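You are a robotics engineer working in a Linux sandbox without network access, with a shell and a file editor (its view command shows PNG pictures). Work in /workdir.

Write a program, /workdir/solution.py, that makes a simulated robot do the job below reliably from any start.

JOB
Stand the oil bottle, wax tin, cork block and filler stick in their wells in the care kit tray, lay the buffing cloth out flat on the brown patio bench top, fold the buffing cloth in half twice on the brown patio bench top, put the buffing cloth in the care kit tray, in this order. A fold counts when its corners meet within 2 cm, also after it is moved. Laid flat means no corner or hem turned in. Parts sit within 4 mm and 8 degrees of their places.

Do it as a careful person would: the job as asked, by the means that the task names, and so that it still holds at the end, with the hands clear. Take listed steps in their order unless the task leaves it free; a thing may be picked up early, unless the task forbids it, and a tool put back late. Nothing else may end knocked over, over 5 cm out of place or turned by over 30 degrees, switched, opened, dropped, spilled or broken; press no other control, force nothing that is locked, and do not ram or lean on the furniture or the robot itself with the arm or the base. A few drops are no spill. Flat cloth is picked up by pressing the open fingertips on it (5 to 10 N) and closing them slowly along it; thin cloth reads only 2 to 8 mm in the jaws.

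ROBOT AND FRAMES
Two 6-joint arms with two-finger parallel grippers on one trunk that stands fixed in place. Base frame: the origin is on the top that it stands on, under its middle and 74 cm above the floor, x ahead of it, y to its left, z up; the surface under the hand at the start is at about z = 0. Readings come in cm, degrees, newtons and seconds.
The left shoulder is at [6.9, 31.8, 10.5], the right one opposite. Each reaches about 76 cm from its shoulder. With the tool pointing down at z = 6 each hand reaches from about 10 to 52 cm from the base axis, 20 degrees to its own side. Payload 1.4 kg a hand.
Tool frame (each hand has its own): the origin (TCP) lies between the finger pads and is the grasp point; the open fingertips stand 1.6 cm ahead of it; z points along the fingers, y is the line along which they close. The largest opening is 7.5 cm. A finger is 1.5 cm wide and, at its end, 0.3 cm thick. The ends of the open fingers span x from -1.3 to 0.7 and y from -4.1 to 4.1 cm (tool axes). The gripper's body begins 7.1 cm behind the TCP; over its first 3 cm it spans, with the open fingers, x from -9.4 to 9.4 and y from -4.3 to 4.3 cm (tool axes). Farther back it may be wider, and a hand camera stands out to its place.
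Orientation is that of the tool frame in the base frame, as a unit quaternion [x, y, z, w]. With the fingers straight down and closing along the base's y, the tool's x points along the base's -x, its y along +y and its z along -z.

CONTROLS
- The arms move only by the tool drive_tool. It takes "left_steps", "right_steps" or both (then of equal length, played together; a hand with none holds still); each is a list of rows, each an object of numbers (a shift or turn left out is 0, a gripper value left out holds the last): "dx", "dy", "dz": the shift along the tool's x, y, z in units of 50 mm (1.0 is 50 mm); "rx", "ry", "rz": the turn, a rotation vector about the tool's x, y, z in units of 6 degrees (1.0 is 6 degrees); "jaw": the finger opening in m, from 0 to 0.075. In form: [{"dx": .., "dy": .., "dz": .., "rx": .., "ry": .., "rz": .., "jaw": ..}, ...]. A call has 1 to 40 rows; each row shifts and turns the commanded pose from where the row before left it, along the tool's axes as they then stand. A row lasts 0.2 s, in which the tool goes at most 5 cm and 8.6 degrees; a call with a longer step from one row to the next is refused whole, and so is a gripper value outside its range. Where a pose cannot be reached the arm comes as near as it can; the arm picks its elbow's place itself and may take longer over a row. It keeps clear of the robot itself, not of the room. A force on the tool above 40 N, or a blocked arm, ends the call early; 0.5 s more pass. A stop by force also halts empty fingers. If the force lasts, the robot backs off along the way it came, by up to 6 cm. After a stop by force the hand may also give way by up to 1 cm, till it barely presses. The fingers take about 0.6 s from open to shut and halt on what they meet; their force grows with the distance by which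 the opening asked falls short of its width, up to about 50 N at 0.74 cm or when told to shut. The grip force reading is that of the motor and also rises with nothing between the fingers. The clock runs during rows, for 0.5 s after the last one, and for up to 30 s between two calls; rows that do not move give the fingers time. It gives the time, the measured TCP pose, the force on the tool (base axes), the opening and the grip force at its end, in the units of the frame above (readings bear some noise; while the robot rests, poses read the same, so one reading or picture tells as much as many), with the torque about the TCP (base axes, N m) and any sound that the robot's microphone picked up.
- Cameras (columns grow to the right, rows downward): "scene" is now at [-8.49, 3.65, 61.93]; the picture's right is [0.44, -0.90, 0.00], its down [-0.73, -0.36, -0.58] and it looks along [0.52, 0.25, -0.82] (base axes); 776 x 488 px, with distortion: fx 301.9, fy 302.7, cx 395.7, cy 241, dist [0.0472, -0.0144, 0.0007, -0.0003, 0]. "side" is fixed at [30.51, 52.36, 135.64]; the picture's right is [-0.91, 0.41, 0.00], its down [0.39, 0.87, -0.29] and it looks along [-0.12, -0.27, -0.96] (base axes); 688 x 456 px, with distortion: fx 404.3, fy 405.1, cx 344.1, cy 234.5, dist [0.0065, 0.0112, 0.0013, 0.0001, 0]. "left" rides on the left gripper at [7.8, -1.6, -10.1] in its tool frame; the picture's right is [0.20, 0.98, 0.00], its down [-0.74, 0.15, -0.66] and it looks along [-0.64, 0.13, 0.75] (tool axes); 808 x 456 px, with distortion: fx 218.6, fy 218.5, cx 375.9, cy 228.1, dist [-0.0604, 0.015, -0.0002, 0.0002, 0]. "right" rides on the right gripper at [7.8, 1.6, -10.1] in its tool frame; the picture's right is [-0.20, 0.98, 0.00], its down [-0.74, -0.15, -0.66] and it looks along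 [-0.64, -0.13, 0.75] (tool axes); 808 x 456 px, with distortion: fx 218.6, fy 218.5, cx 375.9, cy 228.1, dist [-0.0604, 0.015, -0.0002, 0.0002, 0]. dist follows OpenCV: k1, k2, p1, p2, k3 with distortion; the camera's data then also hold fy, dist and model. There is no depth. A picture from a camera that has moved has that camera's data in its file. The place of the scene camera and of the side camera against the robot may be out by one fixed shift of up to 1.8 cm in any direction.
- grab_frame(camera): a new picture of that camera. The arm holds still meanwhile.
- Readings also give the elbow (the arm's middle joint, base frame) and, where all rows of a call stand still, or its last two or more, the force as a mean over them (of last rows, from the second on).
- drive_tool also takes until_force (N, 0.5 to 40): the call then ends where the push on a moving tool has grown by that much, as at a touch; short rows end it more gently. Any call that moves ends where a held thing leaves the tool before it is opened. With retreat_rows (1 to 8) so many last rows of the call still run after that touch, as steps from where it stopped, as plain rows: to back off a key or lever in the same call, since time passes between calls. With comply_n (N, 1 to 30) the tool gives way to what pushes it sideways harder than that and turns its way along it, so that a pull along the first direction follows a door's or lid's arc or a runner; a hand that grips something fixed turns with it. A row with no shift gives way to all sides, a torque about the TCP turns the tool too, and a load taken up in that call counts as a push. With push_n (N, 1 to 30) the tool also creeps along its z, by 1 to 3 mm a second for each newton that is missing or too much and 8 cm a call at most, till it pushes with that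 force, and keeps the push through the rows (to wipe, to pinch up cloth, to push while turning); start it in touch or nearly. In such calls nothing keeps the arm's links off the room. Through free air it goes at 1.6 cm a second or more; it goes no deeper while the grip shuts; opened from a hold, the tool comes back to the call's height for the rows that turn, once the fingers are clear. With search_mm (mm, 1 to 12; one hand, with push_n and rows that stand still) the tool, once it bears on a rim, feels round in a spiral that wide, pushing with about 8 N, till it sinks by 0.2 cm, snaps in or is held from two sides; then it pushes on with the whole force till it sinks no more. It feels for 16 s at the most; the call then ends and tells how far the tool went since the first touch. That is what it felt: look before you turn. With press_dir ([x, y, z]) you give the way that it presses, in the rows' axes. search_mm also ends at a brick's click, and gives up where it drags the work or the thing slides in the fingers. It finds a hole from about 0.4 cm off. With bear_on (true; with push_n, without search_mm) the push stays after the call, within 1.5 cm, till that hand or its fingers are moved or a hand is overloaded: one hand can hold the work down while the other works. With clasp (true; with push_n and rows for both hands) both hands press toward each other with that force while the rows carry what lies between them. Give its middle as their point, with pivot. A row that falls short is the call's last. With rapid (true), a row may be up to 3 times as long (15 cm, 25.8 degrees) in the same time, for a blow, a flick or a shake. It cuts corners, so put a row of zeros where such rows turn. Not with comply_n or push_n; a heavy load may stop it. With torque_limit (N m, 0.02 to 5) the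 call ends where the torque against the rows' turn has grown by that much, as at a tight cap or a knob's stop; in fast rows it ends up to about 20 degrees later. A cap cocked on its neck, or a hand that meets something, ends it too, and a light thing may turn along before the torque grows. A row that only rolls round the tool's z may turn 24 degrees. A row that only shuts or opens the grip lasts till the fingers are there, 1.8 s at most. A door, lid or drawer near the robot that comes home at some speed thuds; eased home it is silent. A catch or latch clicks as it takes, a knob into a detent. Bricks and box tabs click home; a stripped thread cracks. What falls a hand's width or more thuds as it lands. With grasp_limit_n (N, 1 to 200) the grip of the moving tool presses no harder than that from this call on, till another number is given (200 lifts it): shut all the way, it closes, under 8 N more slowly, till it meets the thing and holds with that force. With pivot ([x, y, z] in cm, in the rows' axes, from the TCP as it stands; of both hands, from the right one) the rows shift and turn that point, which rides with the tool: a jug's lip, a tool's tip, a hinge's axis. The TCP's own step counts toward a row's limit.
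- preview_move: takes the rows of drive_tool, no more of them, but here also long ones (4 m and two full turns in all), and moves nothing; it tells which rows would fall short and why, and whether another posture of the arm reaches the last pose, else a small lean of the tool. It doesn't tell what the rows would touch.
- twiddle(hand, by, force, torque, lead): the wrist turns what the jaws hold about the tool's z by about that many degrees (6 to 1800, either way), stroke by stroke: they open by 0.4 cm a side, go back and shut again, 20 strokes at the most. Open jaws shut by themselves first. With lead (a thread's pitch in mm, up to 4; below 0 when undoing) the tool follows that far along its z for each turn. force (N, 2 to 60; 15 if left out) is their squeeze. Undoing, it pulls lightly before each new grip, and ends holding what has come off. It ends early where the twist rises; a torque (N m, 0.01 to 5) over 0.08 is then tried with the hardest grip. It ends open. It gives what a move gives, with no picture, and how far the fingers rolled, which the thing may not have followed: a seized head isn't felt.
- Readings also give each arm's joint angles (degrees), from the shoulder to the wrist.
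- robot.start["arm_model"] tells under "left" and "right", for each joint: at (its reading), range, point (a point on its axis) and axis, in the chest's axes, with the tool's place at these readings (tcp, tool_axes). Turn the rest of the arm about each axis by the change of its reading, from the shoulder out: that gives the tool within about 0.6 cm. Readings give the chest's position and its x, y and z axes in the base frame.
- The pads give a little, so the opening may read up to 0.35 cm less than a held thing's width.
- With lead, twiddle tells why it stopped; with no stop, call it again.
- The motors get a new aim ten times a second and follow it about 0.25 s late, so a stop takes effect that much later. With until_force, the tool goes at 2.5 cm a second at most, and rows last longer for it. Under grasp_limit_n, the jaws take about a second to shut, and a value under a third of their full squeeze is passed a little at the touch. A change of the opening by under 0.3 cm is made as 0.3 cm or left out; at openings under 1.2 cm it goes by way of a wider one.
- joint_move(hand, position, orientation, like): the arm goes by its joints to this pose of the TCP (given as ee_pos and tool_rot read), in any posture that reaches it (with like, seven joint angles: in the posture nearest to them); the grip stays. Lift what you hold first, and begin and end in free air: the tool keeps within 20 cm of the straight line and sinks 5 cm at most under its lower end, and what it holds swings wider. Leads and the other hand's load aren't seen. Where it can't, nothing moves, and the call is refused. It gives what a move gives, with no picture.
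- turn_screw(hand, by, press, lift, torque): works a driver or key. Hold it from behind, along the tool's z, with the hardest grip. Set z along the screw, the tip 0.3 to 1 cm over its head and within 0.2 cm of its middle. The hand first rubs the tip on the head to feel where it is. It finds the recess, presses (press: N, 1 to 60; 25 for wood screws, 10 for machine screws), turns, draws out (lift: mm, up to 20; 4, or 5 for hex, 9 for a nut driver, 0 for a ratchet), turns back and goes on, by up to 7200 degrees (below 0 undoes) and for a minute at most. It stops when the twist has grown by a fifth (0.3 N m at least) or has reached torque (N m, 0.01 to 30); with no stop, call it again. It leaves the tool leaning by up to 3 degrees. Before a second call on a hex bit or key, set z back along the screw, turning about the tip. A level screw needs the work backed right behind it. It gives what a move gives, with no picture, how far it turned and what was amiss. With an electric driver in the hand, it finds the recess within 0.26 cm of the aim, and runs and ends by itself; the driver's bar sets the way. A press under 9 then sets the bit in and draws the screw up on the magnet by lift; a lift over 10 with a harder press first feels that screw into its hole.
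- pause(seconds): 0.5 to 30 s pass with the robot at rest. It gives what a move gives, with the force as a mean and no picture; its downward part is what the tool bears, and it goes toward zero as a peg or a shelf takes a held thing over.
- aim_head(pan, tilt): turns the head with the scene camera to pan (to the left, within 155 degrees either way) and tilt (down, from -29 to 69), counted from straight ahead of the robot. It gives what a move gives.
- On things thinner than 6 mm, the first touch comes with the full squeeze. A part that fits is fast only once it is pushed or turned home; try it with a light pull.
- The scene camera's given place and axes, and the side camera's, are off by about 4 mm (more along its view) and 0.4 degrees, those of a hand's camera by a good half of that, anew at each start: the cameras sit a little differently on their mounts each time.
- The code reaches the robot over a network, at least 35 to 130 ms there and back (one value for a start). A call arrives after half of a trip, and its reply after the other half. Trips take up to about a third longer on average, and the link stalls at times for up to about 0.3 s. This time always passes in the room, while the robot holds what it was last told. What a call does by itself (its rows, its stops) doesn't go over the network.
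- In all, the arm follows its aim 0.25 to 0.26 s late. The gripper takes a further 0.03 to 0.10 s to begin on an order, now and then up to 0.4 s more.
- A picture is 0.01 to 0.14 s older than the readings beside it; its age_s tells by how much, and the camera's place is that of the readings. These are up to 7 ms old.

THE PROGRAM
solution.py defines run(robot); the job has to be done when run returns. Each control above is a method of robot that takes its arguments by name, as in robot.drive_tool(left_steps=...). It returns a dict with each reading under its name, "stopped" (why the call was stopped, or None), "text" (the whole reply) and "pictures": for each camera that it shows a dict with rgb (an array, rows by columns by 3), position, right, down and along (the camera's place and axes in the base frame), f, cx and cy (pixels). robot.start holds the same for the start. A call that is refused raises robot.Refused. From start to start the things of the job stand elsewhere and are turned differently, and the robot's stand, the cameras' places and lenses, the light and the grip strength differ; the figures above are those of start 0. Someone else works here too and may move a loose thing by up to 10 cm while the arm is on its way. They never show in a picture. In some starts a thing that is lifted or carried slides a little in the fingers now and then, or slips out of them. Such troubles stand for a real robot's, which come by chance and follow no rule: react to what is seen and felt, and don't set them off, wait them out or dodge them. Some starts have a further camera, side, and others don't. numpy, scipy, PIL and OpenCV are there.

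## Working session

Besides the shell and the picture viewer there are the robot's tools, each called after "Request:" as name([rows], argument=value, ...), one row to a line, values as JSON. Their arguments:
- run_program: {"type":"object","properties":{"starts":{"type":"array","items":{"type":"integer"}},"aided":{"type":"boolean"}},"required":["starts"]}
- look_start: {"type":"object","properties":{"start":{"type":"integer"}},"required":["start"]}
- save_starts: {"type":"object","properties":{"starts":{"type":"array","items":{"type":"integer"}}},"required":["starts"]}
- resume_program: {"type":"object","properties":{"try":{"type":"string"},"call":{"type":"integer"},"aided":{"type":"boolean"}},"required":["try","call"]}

Start 0 reads:
time: 0.0
left_ee_pos: [18.66, 63.08, 10.66]
left_tool_rot: [-0.01, 1.0, 0.001, -0.005]
left_force: [-0.3, 0.8, 0.7]
left_wrist_torque: [0.01, -0.03, -0.02]
left_width: 7.49
left_gripper_force: 0.1
left_joint angles: [-62.5, 22.6, 0.0, 81.7, 75.9, 90.6, -61.4]
left_elbow: [11.61, 40.8, 34.91]
right_ee_pos: [39.78, -29.36, 12.21]
right_tool_rot: [0.003, 1.0, 0.007, -0.01]
right_force: [0.1, -0.5, -0.3]
right_wrist_torque: [0.02, -0.02, -0.03]
right_width: 7.49
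right_gripper_force: 0.0
right_joint angles: [0.5, 25.8, 0.0, 73.8, 81.6, 89.1, 0.8]
right_elbow: [19.5, -29.91, 34.31]
chest position: [-0.0, -0.0, 10.51]
chest axes: [[1.0, 0.0, 0.0], [0.0, 1.0, 0.0], [0.0, 0.0, 1.0]]
head pan, tilt: [25.9, 54.7]
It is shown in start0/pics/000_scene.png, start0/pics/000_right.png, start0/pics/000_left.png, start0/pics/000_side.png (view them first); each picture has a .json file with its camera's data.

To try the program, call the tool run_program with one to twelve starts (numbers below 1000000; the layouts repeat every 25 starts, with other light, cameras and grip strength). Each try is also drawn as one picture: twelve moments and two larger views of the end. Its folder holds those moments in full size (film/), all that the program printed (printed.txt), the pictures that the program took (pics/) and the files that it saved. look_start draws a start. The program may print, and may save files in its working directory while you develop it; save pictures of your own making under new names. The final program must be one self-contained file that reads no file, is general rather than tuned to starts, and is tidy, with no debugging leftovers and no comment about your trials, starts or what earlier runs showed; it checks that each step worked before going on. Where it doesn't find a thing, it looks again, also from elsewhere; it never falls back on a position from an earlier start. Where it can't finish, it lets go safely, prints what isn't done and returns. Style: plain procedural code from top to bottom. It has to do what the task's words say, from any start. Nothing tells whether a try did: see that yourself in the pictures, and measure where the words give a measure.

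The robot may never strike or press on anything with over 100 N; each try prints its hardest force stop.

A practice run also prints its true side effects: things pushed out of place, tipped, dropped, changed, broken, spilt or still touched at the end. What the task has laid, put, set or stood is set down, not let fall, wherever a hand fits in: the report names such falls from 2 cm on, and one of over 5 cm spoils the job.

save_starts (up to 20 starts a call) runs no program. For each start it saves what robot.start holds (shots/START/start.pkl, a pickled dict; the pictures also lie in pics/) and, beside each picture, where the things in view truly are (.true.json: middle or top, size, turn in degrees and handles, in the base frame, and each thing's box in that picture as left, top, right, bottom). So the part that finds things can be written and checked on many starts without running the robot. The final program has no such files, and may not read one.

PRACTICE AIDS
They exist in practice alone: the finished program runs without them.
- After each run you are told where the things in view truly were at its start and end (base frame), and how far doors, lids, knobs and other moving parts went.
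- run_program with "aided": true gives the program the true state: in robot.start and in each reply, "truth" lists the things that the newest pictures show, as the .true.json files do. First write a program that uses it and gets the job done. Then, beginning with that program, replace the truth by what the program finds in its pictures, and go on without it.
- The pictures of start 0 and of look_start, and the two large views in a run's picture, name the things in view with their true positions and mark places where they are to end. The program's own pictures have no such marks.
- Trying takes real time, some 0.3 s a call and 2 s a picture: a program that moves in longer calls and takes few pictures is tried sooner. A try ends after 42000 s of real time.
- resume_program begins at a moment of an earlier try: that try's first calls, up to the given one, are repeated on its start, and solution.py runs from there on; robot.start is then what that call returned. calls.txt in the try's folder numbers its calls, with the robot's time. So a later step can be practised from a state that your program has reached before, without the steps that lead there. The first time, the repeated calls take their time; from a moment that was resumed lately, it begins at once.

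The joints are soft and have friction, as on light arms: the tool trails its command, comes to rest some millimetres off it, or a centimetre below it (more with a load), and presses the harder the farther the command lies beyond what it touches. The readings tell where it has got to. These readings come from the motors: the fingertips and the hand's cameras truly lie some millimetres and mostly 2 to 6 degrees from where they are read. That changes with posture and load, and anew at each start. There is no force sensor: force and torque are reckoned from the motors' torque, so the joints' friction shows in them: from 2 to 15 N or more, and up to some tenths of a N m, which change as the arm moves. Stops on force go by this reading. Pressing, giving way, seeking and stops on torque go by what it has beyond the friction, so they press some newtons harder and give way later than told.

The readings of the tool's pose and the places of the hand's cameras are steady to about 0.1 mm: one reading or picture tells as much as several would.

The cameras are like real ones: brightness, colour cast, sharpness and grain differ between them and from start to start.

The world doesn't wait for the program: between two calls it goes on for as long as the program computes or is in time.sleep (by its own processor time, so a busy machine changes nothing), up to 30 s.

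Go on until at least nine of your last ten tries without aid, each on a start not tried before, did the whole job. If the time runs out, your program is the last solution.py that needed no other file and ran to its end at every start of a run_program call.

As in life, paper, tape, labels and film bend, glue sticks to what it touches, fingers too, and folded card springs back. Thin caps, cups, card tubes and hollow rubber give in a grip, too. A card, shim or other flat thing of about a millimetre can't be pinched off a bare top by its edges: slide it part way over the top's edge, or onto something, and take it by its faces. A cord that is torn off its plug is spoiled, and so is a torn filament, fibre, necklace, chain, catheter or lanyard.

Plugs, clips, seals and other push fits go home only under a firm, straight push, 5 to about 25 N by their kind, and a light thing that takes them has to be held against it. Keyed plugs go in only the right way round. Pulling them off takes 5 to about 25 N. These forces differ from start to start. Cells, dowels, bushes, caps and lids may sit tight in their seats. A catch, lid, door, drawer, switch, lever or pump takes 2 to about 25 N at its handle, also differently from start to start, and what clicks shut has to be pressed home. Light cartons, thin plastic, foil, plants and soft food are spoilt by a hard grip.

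```bash
cd /workdir; ls -laR . | head -50; cat start0/pics/*.json; nproc; free -g; python3 -c "import cv2, scipy, numpy; print(cv2.__version__, scipy.__version__, numpy.__version__)"; pip list 2>/dev/null
```

```text
.:
total 16
drwxr-xr-x  4 agent agent 4096 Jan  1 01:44 .
drwxr-xr-x 22 root  root  4096 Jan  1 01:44 ..
drwxr-xr-x  2 agent agent 4096 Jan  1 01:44 pics
drwxr-xr-x  3 agent agent 4096 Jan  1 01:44 start0

./pics:
total 8
drwxr-xr-x 2 agent agent 4096 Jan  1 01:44 .
drwxr-xr-x 4 agent agent 4096 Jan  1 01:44 ..

./start0:
total 12
drwxr-xr-x 3 agent agent 4096 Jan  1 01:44 .
drwxr-xr-x 4 agent agent 4096 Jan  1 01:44 ..
drwxr-xr-x 2 agent agent 4096 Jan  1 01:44 pics

./start0/pics:
total 1816
drwxr-xr-x 2 agent agent   4096 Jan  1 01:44 .
drwxr-xr-x 3 agent agent   4096 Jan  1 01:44 ..
-rw-r--r-- 1 agent agent    271 Jan  1  1970 000_left.json
-rw-r--r-- 1 agent agent 427924 Jan  1  1970 000_left.png
-rw-r--r-- 1 agent agent    272 Jan  1  1970 000_right.json
-rw-r--r-- 1 agent agent 403085 Jan  1  1970 000_right.png
-rw-r--r-- 1 agent agent    270 Jan  1  1970 000_scene.json
-rw-r--r-- 1 agent agent 548862 Jan  1  1970 000_scene.png
-rw-r--r-- 1 agent agent    272 Jan  1  1970 000_side.json
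-rw-r--r-- 1 agent agent 446522 Jan  1  1970 000_side.png
{"position": [10.89, 61.31, 20.8], "right": [-0.2203, 0.9754, 0.0047], "down": [0.7432, 0.1647, 0.6485], "along": [0.6317, 0.1464, -0.7613], "f": 218.6, "cx": 375.9, "cy": 228.1, "fy": 218.5, "dist": [-0.0604, 0.015, -0.0002, 0.0002, 0], "model": "radial", "age_s": 0.03}{"position": [32.22, -27.87, 22.5], "right": [0.2095, 0.9777, 0.0106], "down": [0.7504, -0.1677, 0.6394], "along": [0.627, -0.126, -0.7688], "f": 218.6, "cx": 375.9, "cy": 228.1, "fy": 218.5, "dist": [-0.0604, 0.015, -0.0002, 0.0002, 0], "model": "radial", "age_s": 0.025}{"position": [-8.49, 3.65, 61.93], "right": [0.4375, -0.8992, 0.0], "down": [-0.7337, -0.3569, -0.5782], "along": [0.52, 0.253, -0.8159], "f": 301.9, "cx": 395.7, "cy": 241.0, "fy": 302.7, "dist": [0.0472, -0.0144, 0.0007, -0.0003, 0], "model": "radial", "age_s": 0.027}{"position": [30.51, 52.36, 135.64], "right": [-0.9119, 0.4103, 0.0], "down": [0.3923, 0.8718, -0.2934], "along": [-0.1204, -0.2675, -0.956], "f": 404.3, "cx": 344.1, "cy": 234.5, "fy": 405.1, "dist": [0.0065, 0.0112, 0.0013, 0.0001, 0], "model": "radial", "age_s": 0.042}2
               total        used        free      shared  buff/cache   available
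Mem:               3           0           3           0           0           3
Swap:              0           0           0
4.12.0 1.16.1 2.3.5
```

View /workdir/start0/pics/000_scene.png

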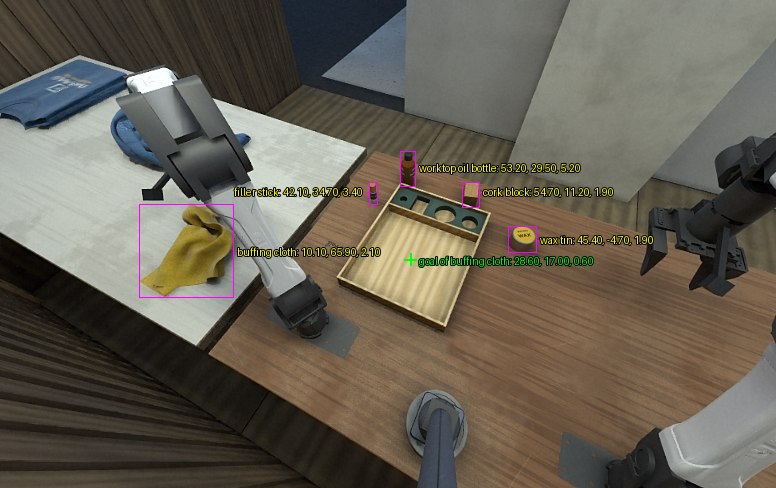

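View /workdir/start0/pics/000_side.png

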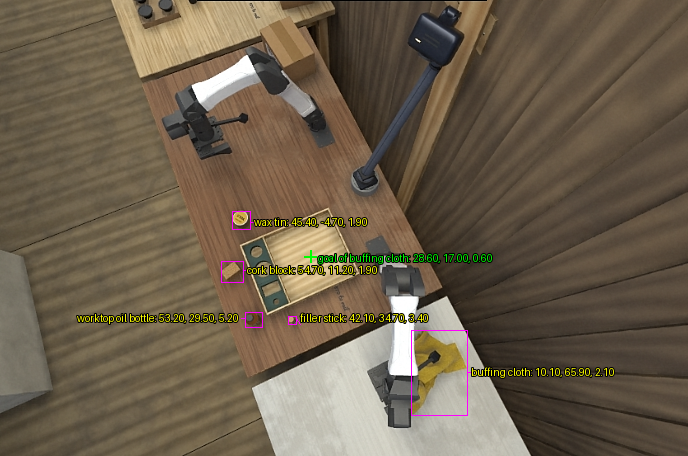

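View /workdir/start0/pics/000_left.png

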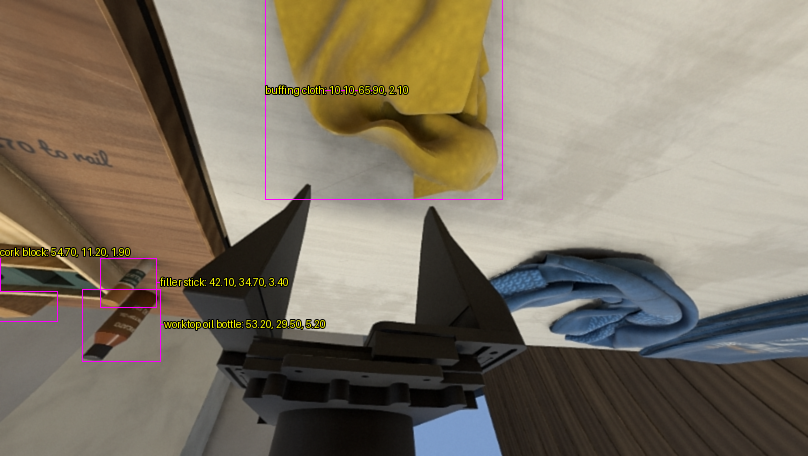

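View /workdir/start0/pics/000_right.png

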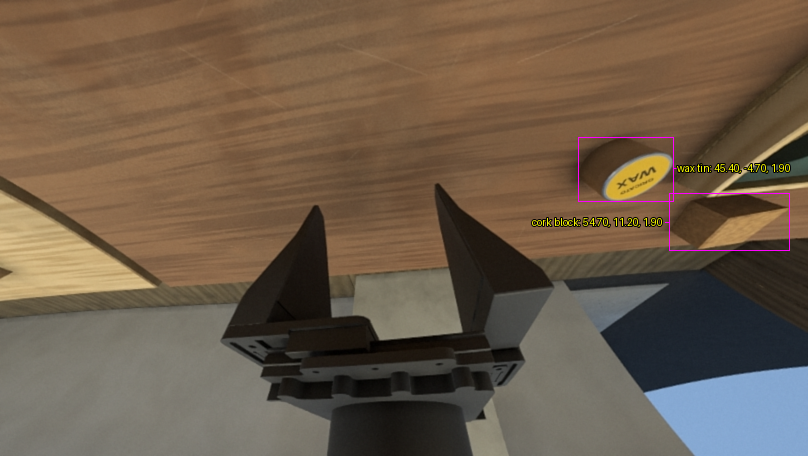

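Request:
save_starts(starts=[0,1,2,3,4,5,6,7,8,9,10,11,12])

```text
shots/0: start.pkl, pics/000_scene.true.json, pics/000_right.true.json, pics/000_left.true.json, pics/000_side.true.json
shots/1: start.pkl, pics/000_scene.true.json, pics/000_right.true.json, pics/000_left.true.json, pics/000_side.true.json
shots/2: start.pkl, pics/000_scene.true.json, pics/000_right.true.json, pics/000_left.true.json, pics/000_side.true.json
shots/3: start.pkl, pics/000_scene.true.json, pics/000_right.true.json, pics/000_left.true.json, pics/000_side.true.json
shots/4: start.pkl, pics/000_scene.true.json, pics/000_right.true.json, pics/000_left.true.json, pics/000_side.true.json
shots/5: start.pkl, pics/000_scene.true.json, pics/000_right.true.json, pics/000_left.true.json, pics/000_side.true.json
shots/6: start.pkl, pics/000_scene.true.json, pics/000_right.true.json, pics/000_left.true.json, pics/000_side.true.json
shots/7: start.pkl, pics/000_scene.true.json, pics/000_right.true.json, pics/000_left.true.json, pics/000_side.true.json
shots/8: start.pkl, pics/000_scene.true.json, pics/000_right.true.json, pics/000_left.true.json, pics/000_side.true.json
shots/9: start.pkl, pics/000_scene.true.json, pics/000_right.true.json, pics/000_left.true.json, pics/000_side.true.json
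shots/10: start.pkl, pics/000_scene.true.json, pics/000_right.true.json, pics/000_left.true.json, pics/000_side.true.json
shots/11: start.pkl, pics/000_scene.true.json, pics/000_right.true.json, pics/000_left.true.json, pics/000_side.true.json
shots/12: start.pkl, pics/000_scene.true.json, pics/000_right.true.json, pics/000_left.true.json, pics/000_side.true.json
```

Request:
look_start(start=1)

```text
time: 0.0
left_ee_pos: [39.73, 29.32, 11.43]
left_tool_rot: [-0.003, 1.0, -0.007, -0.004]
left_force: [-0.6, -0.3, 0.6]
left_wrist_torque: [0.0, 0.03, 0.04]
left_width: 7.51
left_gripper_force: 0.0
left_joint angles: [0.6, 24.9, 0.0, 76.7, 78.9, 89.2, 0.9]
left_elbow: [19.11, 29.89, 34.5]
right_ee_pos: [39.89, -29.37, 12.16]
right_tool_rot: [-0.005, 1.0, 0.008, -0.007]
right_force: [0.2, -0.2, -0.7]
right_wrist_torque: [0.07, -0.03, 0.02]
right_width: 7.51
right_gripper_force: 0.1
right_joint angles: [0.6, 25.8, 0.0, 73.7, 81.3, 89.1, 0.0]
right_elbow: [19.52, -29.9, 34.32]
chest position: [0.01, -0.0, 10.5]
chest axes: [[1.0, 0.0, 0.0], [0.0, 1.0, 0.0], [0.0, 0.0, 1.0]]
head pan, tilt: [24.1, 58.1]
pictures: runs/002_start1/pics/000_scene.png, runs/002_start1/pics/000_right.png, runs/002_start1/pics/000_left.png, runs/002_start1/pics/000_side.png
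```

Request:
save_starts(starts=[13,14,15,16,17,18,19,20,21,22,23,24])

```text
shots/13: start.pkl, pics/000_scene.true.json, pics/000_right.true.json, pics/000_left.true.json, pics/000_side.true.json
shots/14: start.pkl, pics/000_scene.true.json, pics/000_right.true.json, pics/000_left.true.json, pics/000_side.true.json
shots/15: start.pkl, pics/000_scene.true.json, pics/000_right.true.json, pics/000_left.true.json, pics/000_side.true.json
shots/16: start.pkl, pics/000_scene.true.json, pics/000_right.true.json, pics/000_left.true.json, pics/000_side.true.json
shots/17: start.pkl, pics/000_scene.true.json, pics/000_right.true.json, pics/000_left.true.json, pics/000_side.true.json
shots/18: start.pkl, pics/000_scene.true.json, pics/000_right.true.json, pics/000_left.true.json, pics/000_side.true.json
shots/19: start.pkl, pics/000_scene.true.json, pics/000_right.true.json, pics/000_left.true.json, pics/000_side.true.json
shots/20: start.pkl, pics/000_scene.true.json, pics/000_right.true.json, pics/000_left.true.json, pics/000_side.true.json
shots/21: start.pkl, pics/000_scene.true.json, pics/000_right.true.json, pics/000_left.true.json, pics/000_side.true.json
shots/22: start.pkl, pics/000_scene.true.json, pics/000_right.true.json, pics/000_left.true.json, pics/000_side.true.json
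shots/23: start.pkl, pics/000_scene.true.json, pics/000_right.true.json, pics/000_left.true.json, pics/000_side.true.json
shots/24: start.pkl, pics/000_scene.true.json, pics/000_right.true.json, pics/000_left.true.json, pics/000_side.true.json
```

```bash
cd /workdir; ls shots/0 shots/0/pics; cat shots/0/pics/000_scene.true.json; echo; python3 -c "
import pickle
d=pickle.load(open('shots/0/start.pkl','rb'))
for k,v in d.items():
    if k=='pictures':
        for c,p in v.items(): print(c,{a:(b.shape if a=='rgb' else b) for a,b in p.items()})
    else: print(k,':',v)
"
```

```text
shots/0:
pics
start.pkl

shots/0/pics:
000_left.json
000_left.png
000_left.true.json
000_right.json
000_right.png
000_right.true.json
000_scene.json
000_scene.png
000_scene.true.json
000_side.json
000_side.png
000_side.true.json
{"time_s": 0.0, "things": [{"name": "worktop oil bottle", "centre": [53.2, 29.5, 5.2], "size": [3.9, 3.9, 10.4], "yaw": -67.0, "tilt": 0, "foot_top_z": [0.0, 10.4], "box": [400, 151, 415, 186]}, {"name": "wax tin", "centre": [45.4, -4.7, 1.9], "size": [5.4, 5.4, 3.8], "yaw": -56.0, "tilt": 0, "foot_top_z": [0.0, 3.8], "box": [508, 226, 536, 252]}, {"name": "cork block", "centre": [54.7, 11.2, 1.9], "size": [3.6, 5.6, 3.8], "yaw": -75.0, "tilt": 0, "foot_top_z": [0.0, 3.8], "box": [462, 182, 479, 207]}, {"name": "filler stick", "centre": [42.1, 34.7, 3.4], "size": [1.8, 1.8, 6.8], "yaw": 131.0, "tilt": 0, "foot_top_z": [0.0, 6.8], "box": [369, 182, 377, 204]}, {"name": "buffing cloth", "centre": [10.1, 65.9, 2.1], "corners": [[22.6, 69.8, 0.1], [19.0, 75.7, 0.8], [-2.6, 70.9, 0.1], [4.7, 54.9, 2.5]], "top_z": 7.3, "own_corners": [[22.6, 69.8, 0.1], [10.0, 71.5, 0.1], [-2.6, 70.9, 0.1], [6.6, 54.9, 0.1]], "lies_open": 0.23, "box": [139, 204, 233, 297]}, {"name": "brown patio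 bench top", "top": [27.0, -15.0, 0.0], "size": [118.0, 68.0], "yaw": -90.0}, {"name": "care kit tray", "top": [28.6, 17.0, 0.6], "size": [24.0, 23.6], "yaw": -90.0}]}
stopped : None
text : time: 0.0
left_ee_pos: [18.66, 63.08, 10.66]
left_tool_rot: [-0.01, 1.0, 0.001, -0.005]
left_force: [-0.3, 0.8, 0.7]
left_wrist_torque: [0.01, -0.03, -0.02]
left_width: 7.49
left_gripper_force: 0.1
left_joint angles: [-62.5, 22.6, 0.0, 81.7, 75.9, 90.6, -61.4]
left_elbow: [11.61, 40.8, 34.91]
right_ee_pos: [39.78, -29.36, 12.21]
right_tool_rot: [0.003, 1.0, 0.007, -0.01]
right_force: [0.1, -0.5, -0.3]
right_wrist_torque: [0.02, -0.02, -0.03]
right_width: 7.49
right_gripper_force: 0.0
right_joint angles: [0.5, 25.8, 0.0, 73.8, 81.6, 89.1, 0.8]
right_elbow: [19.5, -29.91, 34.31]
chest position: [-0.0, -0.0, 10.51]
chest axes: [[1.0, 0.0, 0.0], [0.0, 1.0, 0.0], [0.0, 0.0, 1.0]]
head pan, tilt: [25.9, 54.7]
time : 0.0
left_ee_pos : [18.66, 63.08, 10.66]
left_tool_rot : [-0.01, 1.0, 0.001, -0.005]
left_force : [-0.3, 0.8, 0.7]
left_wrist_torque : [0.01, -0.03, -0.02]
left_width : 7.49
left_gripper_force : 0.1
left_joint angles : [-62.5, 22.6, 0.0, 81.7, 75.9, 90.6, -61.4]
left_elbow : [11.61, 40.8, 34.91]
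right_ee_pos : [39.78, -29.36, 12.21]
right_tool_rot : [0.003, 1.0, 0.007, -0.01]
right_force : [0.1, -0.5, -0.3]
right_wrist_torque : [0.02, -0.02, -0.03]
right_width : 7.49
right_gripper_force : 0.0
right_joint angles : [0.5, 25.8, 0.0, 73.8, 81.6, 89.1, 0.8]
right_elbow : [19.5, -29.91, 34.31]
chest position : [-0.0, -0.0, 10.51]
chest axes : [[1.0, 0.0, 0.0], [0.0, 1.0, 0.0], [0.0, 0.0, 1.0]]
head pan, tilt : [25.9, 54.7]
scene {'position': array([-8.49,  3.65, 61.93]), 'right': array([ 0.4375, -0.8992,  0.    ]), 'down': array([-0.7337, -0.3569, -0.5782]), 'along': array([ 0.52  ,  0.253 , -0.8159]), 'f': 301.9, 'cx': 395.7, 'cy': 241.0, 'fy': 302.7, 'dist': array([ 0.0472, -0.0144,  0.0007, -0.0003,  0.    ]), 'model': 'radial', 'age_s': 0.027, 'rgb': (488, 776, 3)}
right {'position': array([ 32.22, -27.87,  22.5 ]), 'right': array([0.2095, 0.9777, 0.0106]), 'down': array([ 0.7504, -0.1677,  0.6394]), 'along': array([ 0.627 , -0.126 , -0.7688]), 'f': 218.6, 'cx': 375.9, 'cy': 228.1, 'fy': 218.5, 'dist': array([-0.0604,  0.015 , -0.0002,  0.0002,  0.    ]), 'model': 'radial', 'age_s': 0.025, 'rgb': (456, 808, 3)}
left {'position': array([10.89, 61.31, 20.8 ]), 'right': array([-0.2203,  0.9754,  0.0047]), 'down': array([0.7432, 0.1647, 0.6485]), 'along': array([ 0.6317,  0.1464, -0.7613]), 'f': 218.6, 'cx': 375.9, 'cy': 228.1, 'fy': 218.5, 'dist': array([-0.0604,  0.015 , -0.0002,  0.0002,  0.    ]), 'model': 'radial', 'age_s': 0.03, 'rgb': (456, 808, 3)}
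side {'position': array([ 30.51,  52.36, 135.64]), 'right': array([-0.9119,  0.4103,  0.    ]), 'down': array([ 0.3923,  0.8718, -0.2934]), 'along': array([-0.1204, -0.2675, -0.956 ]), 'f': 404.3, 'cx': 344.1, 'cy': 234.5, 'fy': 405.1, 'dist': array([0.0065, 0.0112, 0.0013, 0.0001, 0.    ]), 'model': 'radial', 'age_s': 0.042, 'rgb': (456, 688, 3)}
arm_model : {'left': {'at': [-62.51, 22.62, 0.0, 81.69, 75.89, 90.61, -61.41], 'range': [[-148.0, 173.0], [-88.0, 118.0], [0.0, 0.0], [2.0, 175.0], [-88.0, 88.0], [2.0, 178.0], [-118.0, 118.0]], 'point': [[6.0, 30.0, -4.09], [6.93, 31.77, 0.0], [6.93, 31.77, 0.0], [11.61, 40.78, 24.37], [23.26, 63.15, 24.13], [25.07, 66.64, 16.72], [23.2, 63.14, 13.2]], 'axis': [[0.0, 0.0, -1.0], [-0.8871, 0.4617, 0.0], [0.0, 0.0, 0.0], [-0.8871, 0.4617, 0.0], [-0.8871, 0.4617, 0.0], [0.4617, 0.8871, -0.0034], [0.0111, -0.0019, 0.9999]], 'slides': [False, False, False, False, False, False, False], 'tcp': [18.66, 63.08, 0.15], 'tool_axes': [[-0.9998, -0.0192, 0.011], [-0.0192, 0.9998, 0.0022], [-0.0111, 0.0019, -0.9999]]}, 'right': {'at': [0.53, 25.77, 0.0, 73.76, 81.55, 89.14, 0.83], 'range': [[-148.0, 173.0], [-88.0, 118.0], [0.0, 0.0], [2.0, 175.0], [-88.0, 88.0], [2.0, 178.0], [-118.0, 118.0]], 'point': [[6.0, -30.0, -4.09], [8.0, -29.98, 0.0], [8.0, -29.98, 0.0], [19.48, -29.87, 23.78], [44.63, -29.64, 25.64], [48.44, -29.61, 18.17], [44.42, -29.59, 14.71]], 'axis': [[0.0, 0.0, 1.0], [-0.0092, 1.0, 0.0], [0.0, 0.0, 0.0], [-0.0092, 1.0, 0.0], [-0.0092, 1.0, 0.0], [-0.9998, -0.0092, 0.0189], [-0.0191, 0.0149, -0.9997]], 'slides': [False, False, False, False, False, False, False], 'tcp': [39.78, -29.37, 1.7], 'tool_axes': [[-0.9998, 0.0052, 0.0191], [0.0055, 0.9999, 0.0148], [-0.0191, 0.0149, -0.9997]]}}
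```

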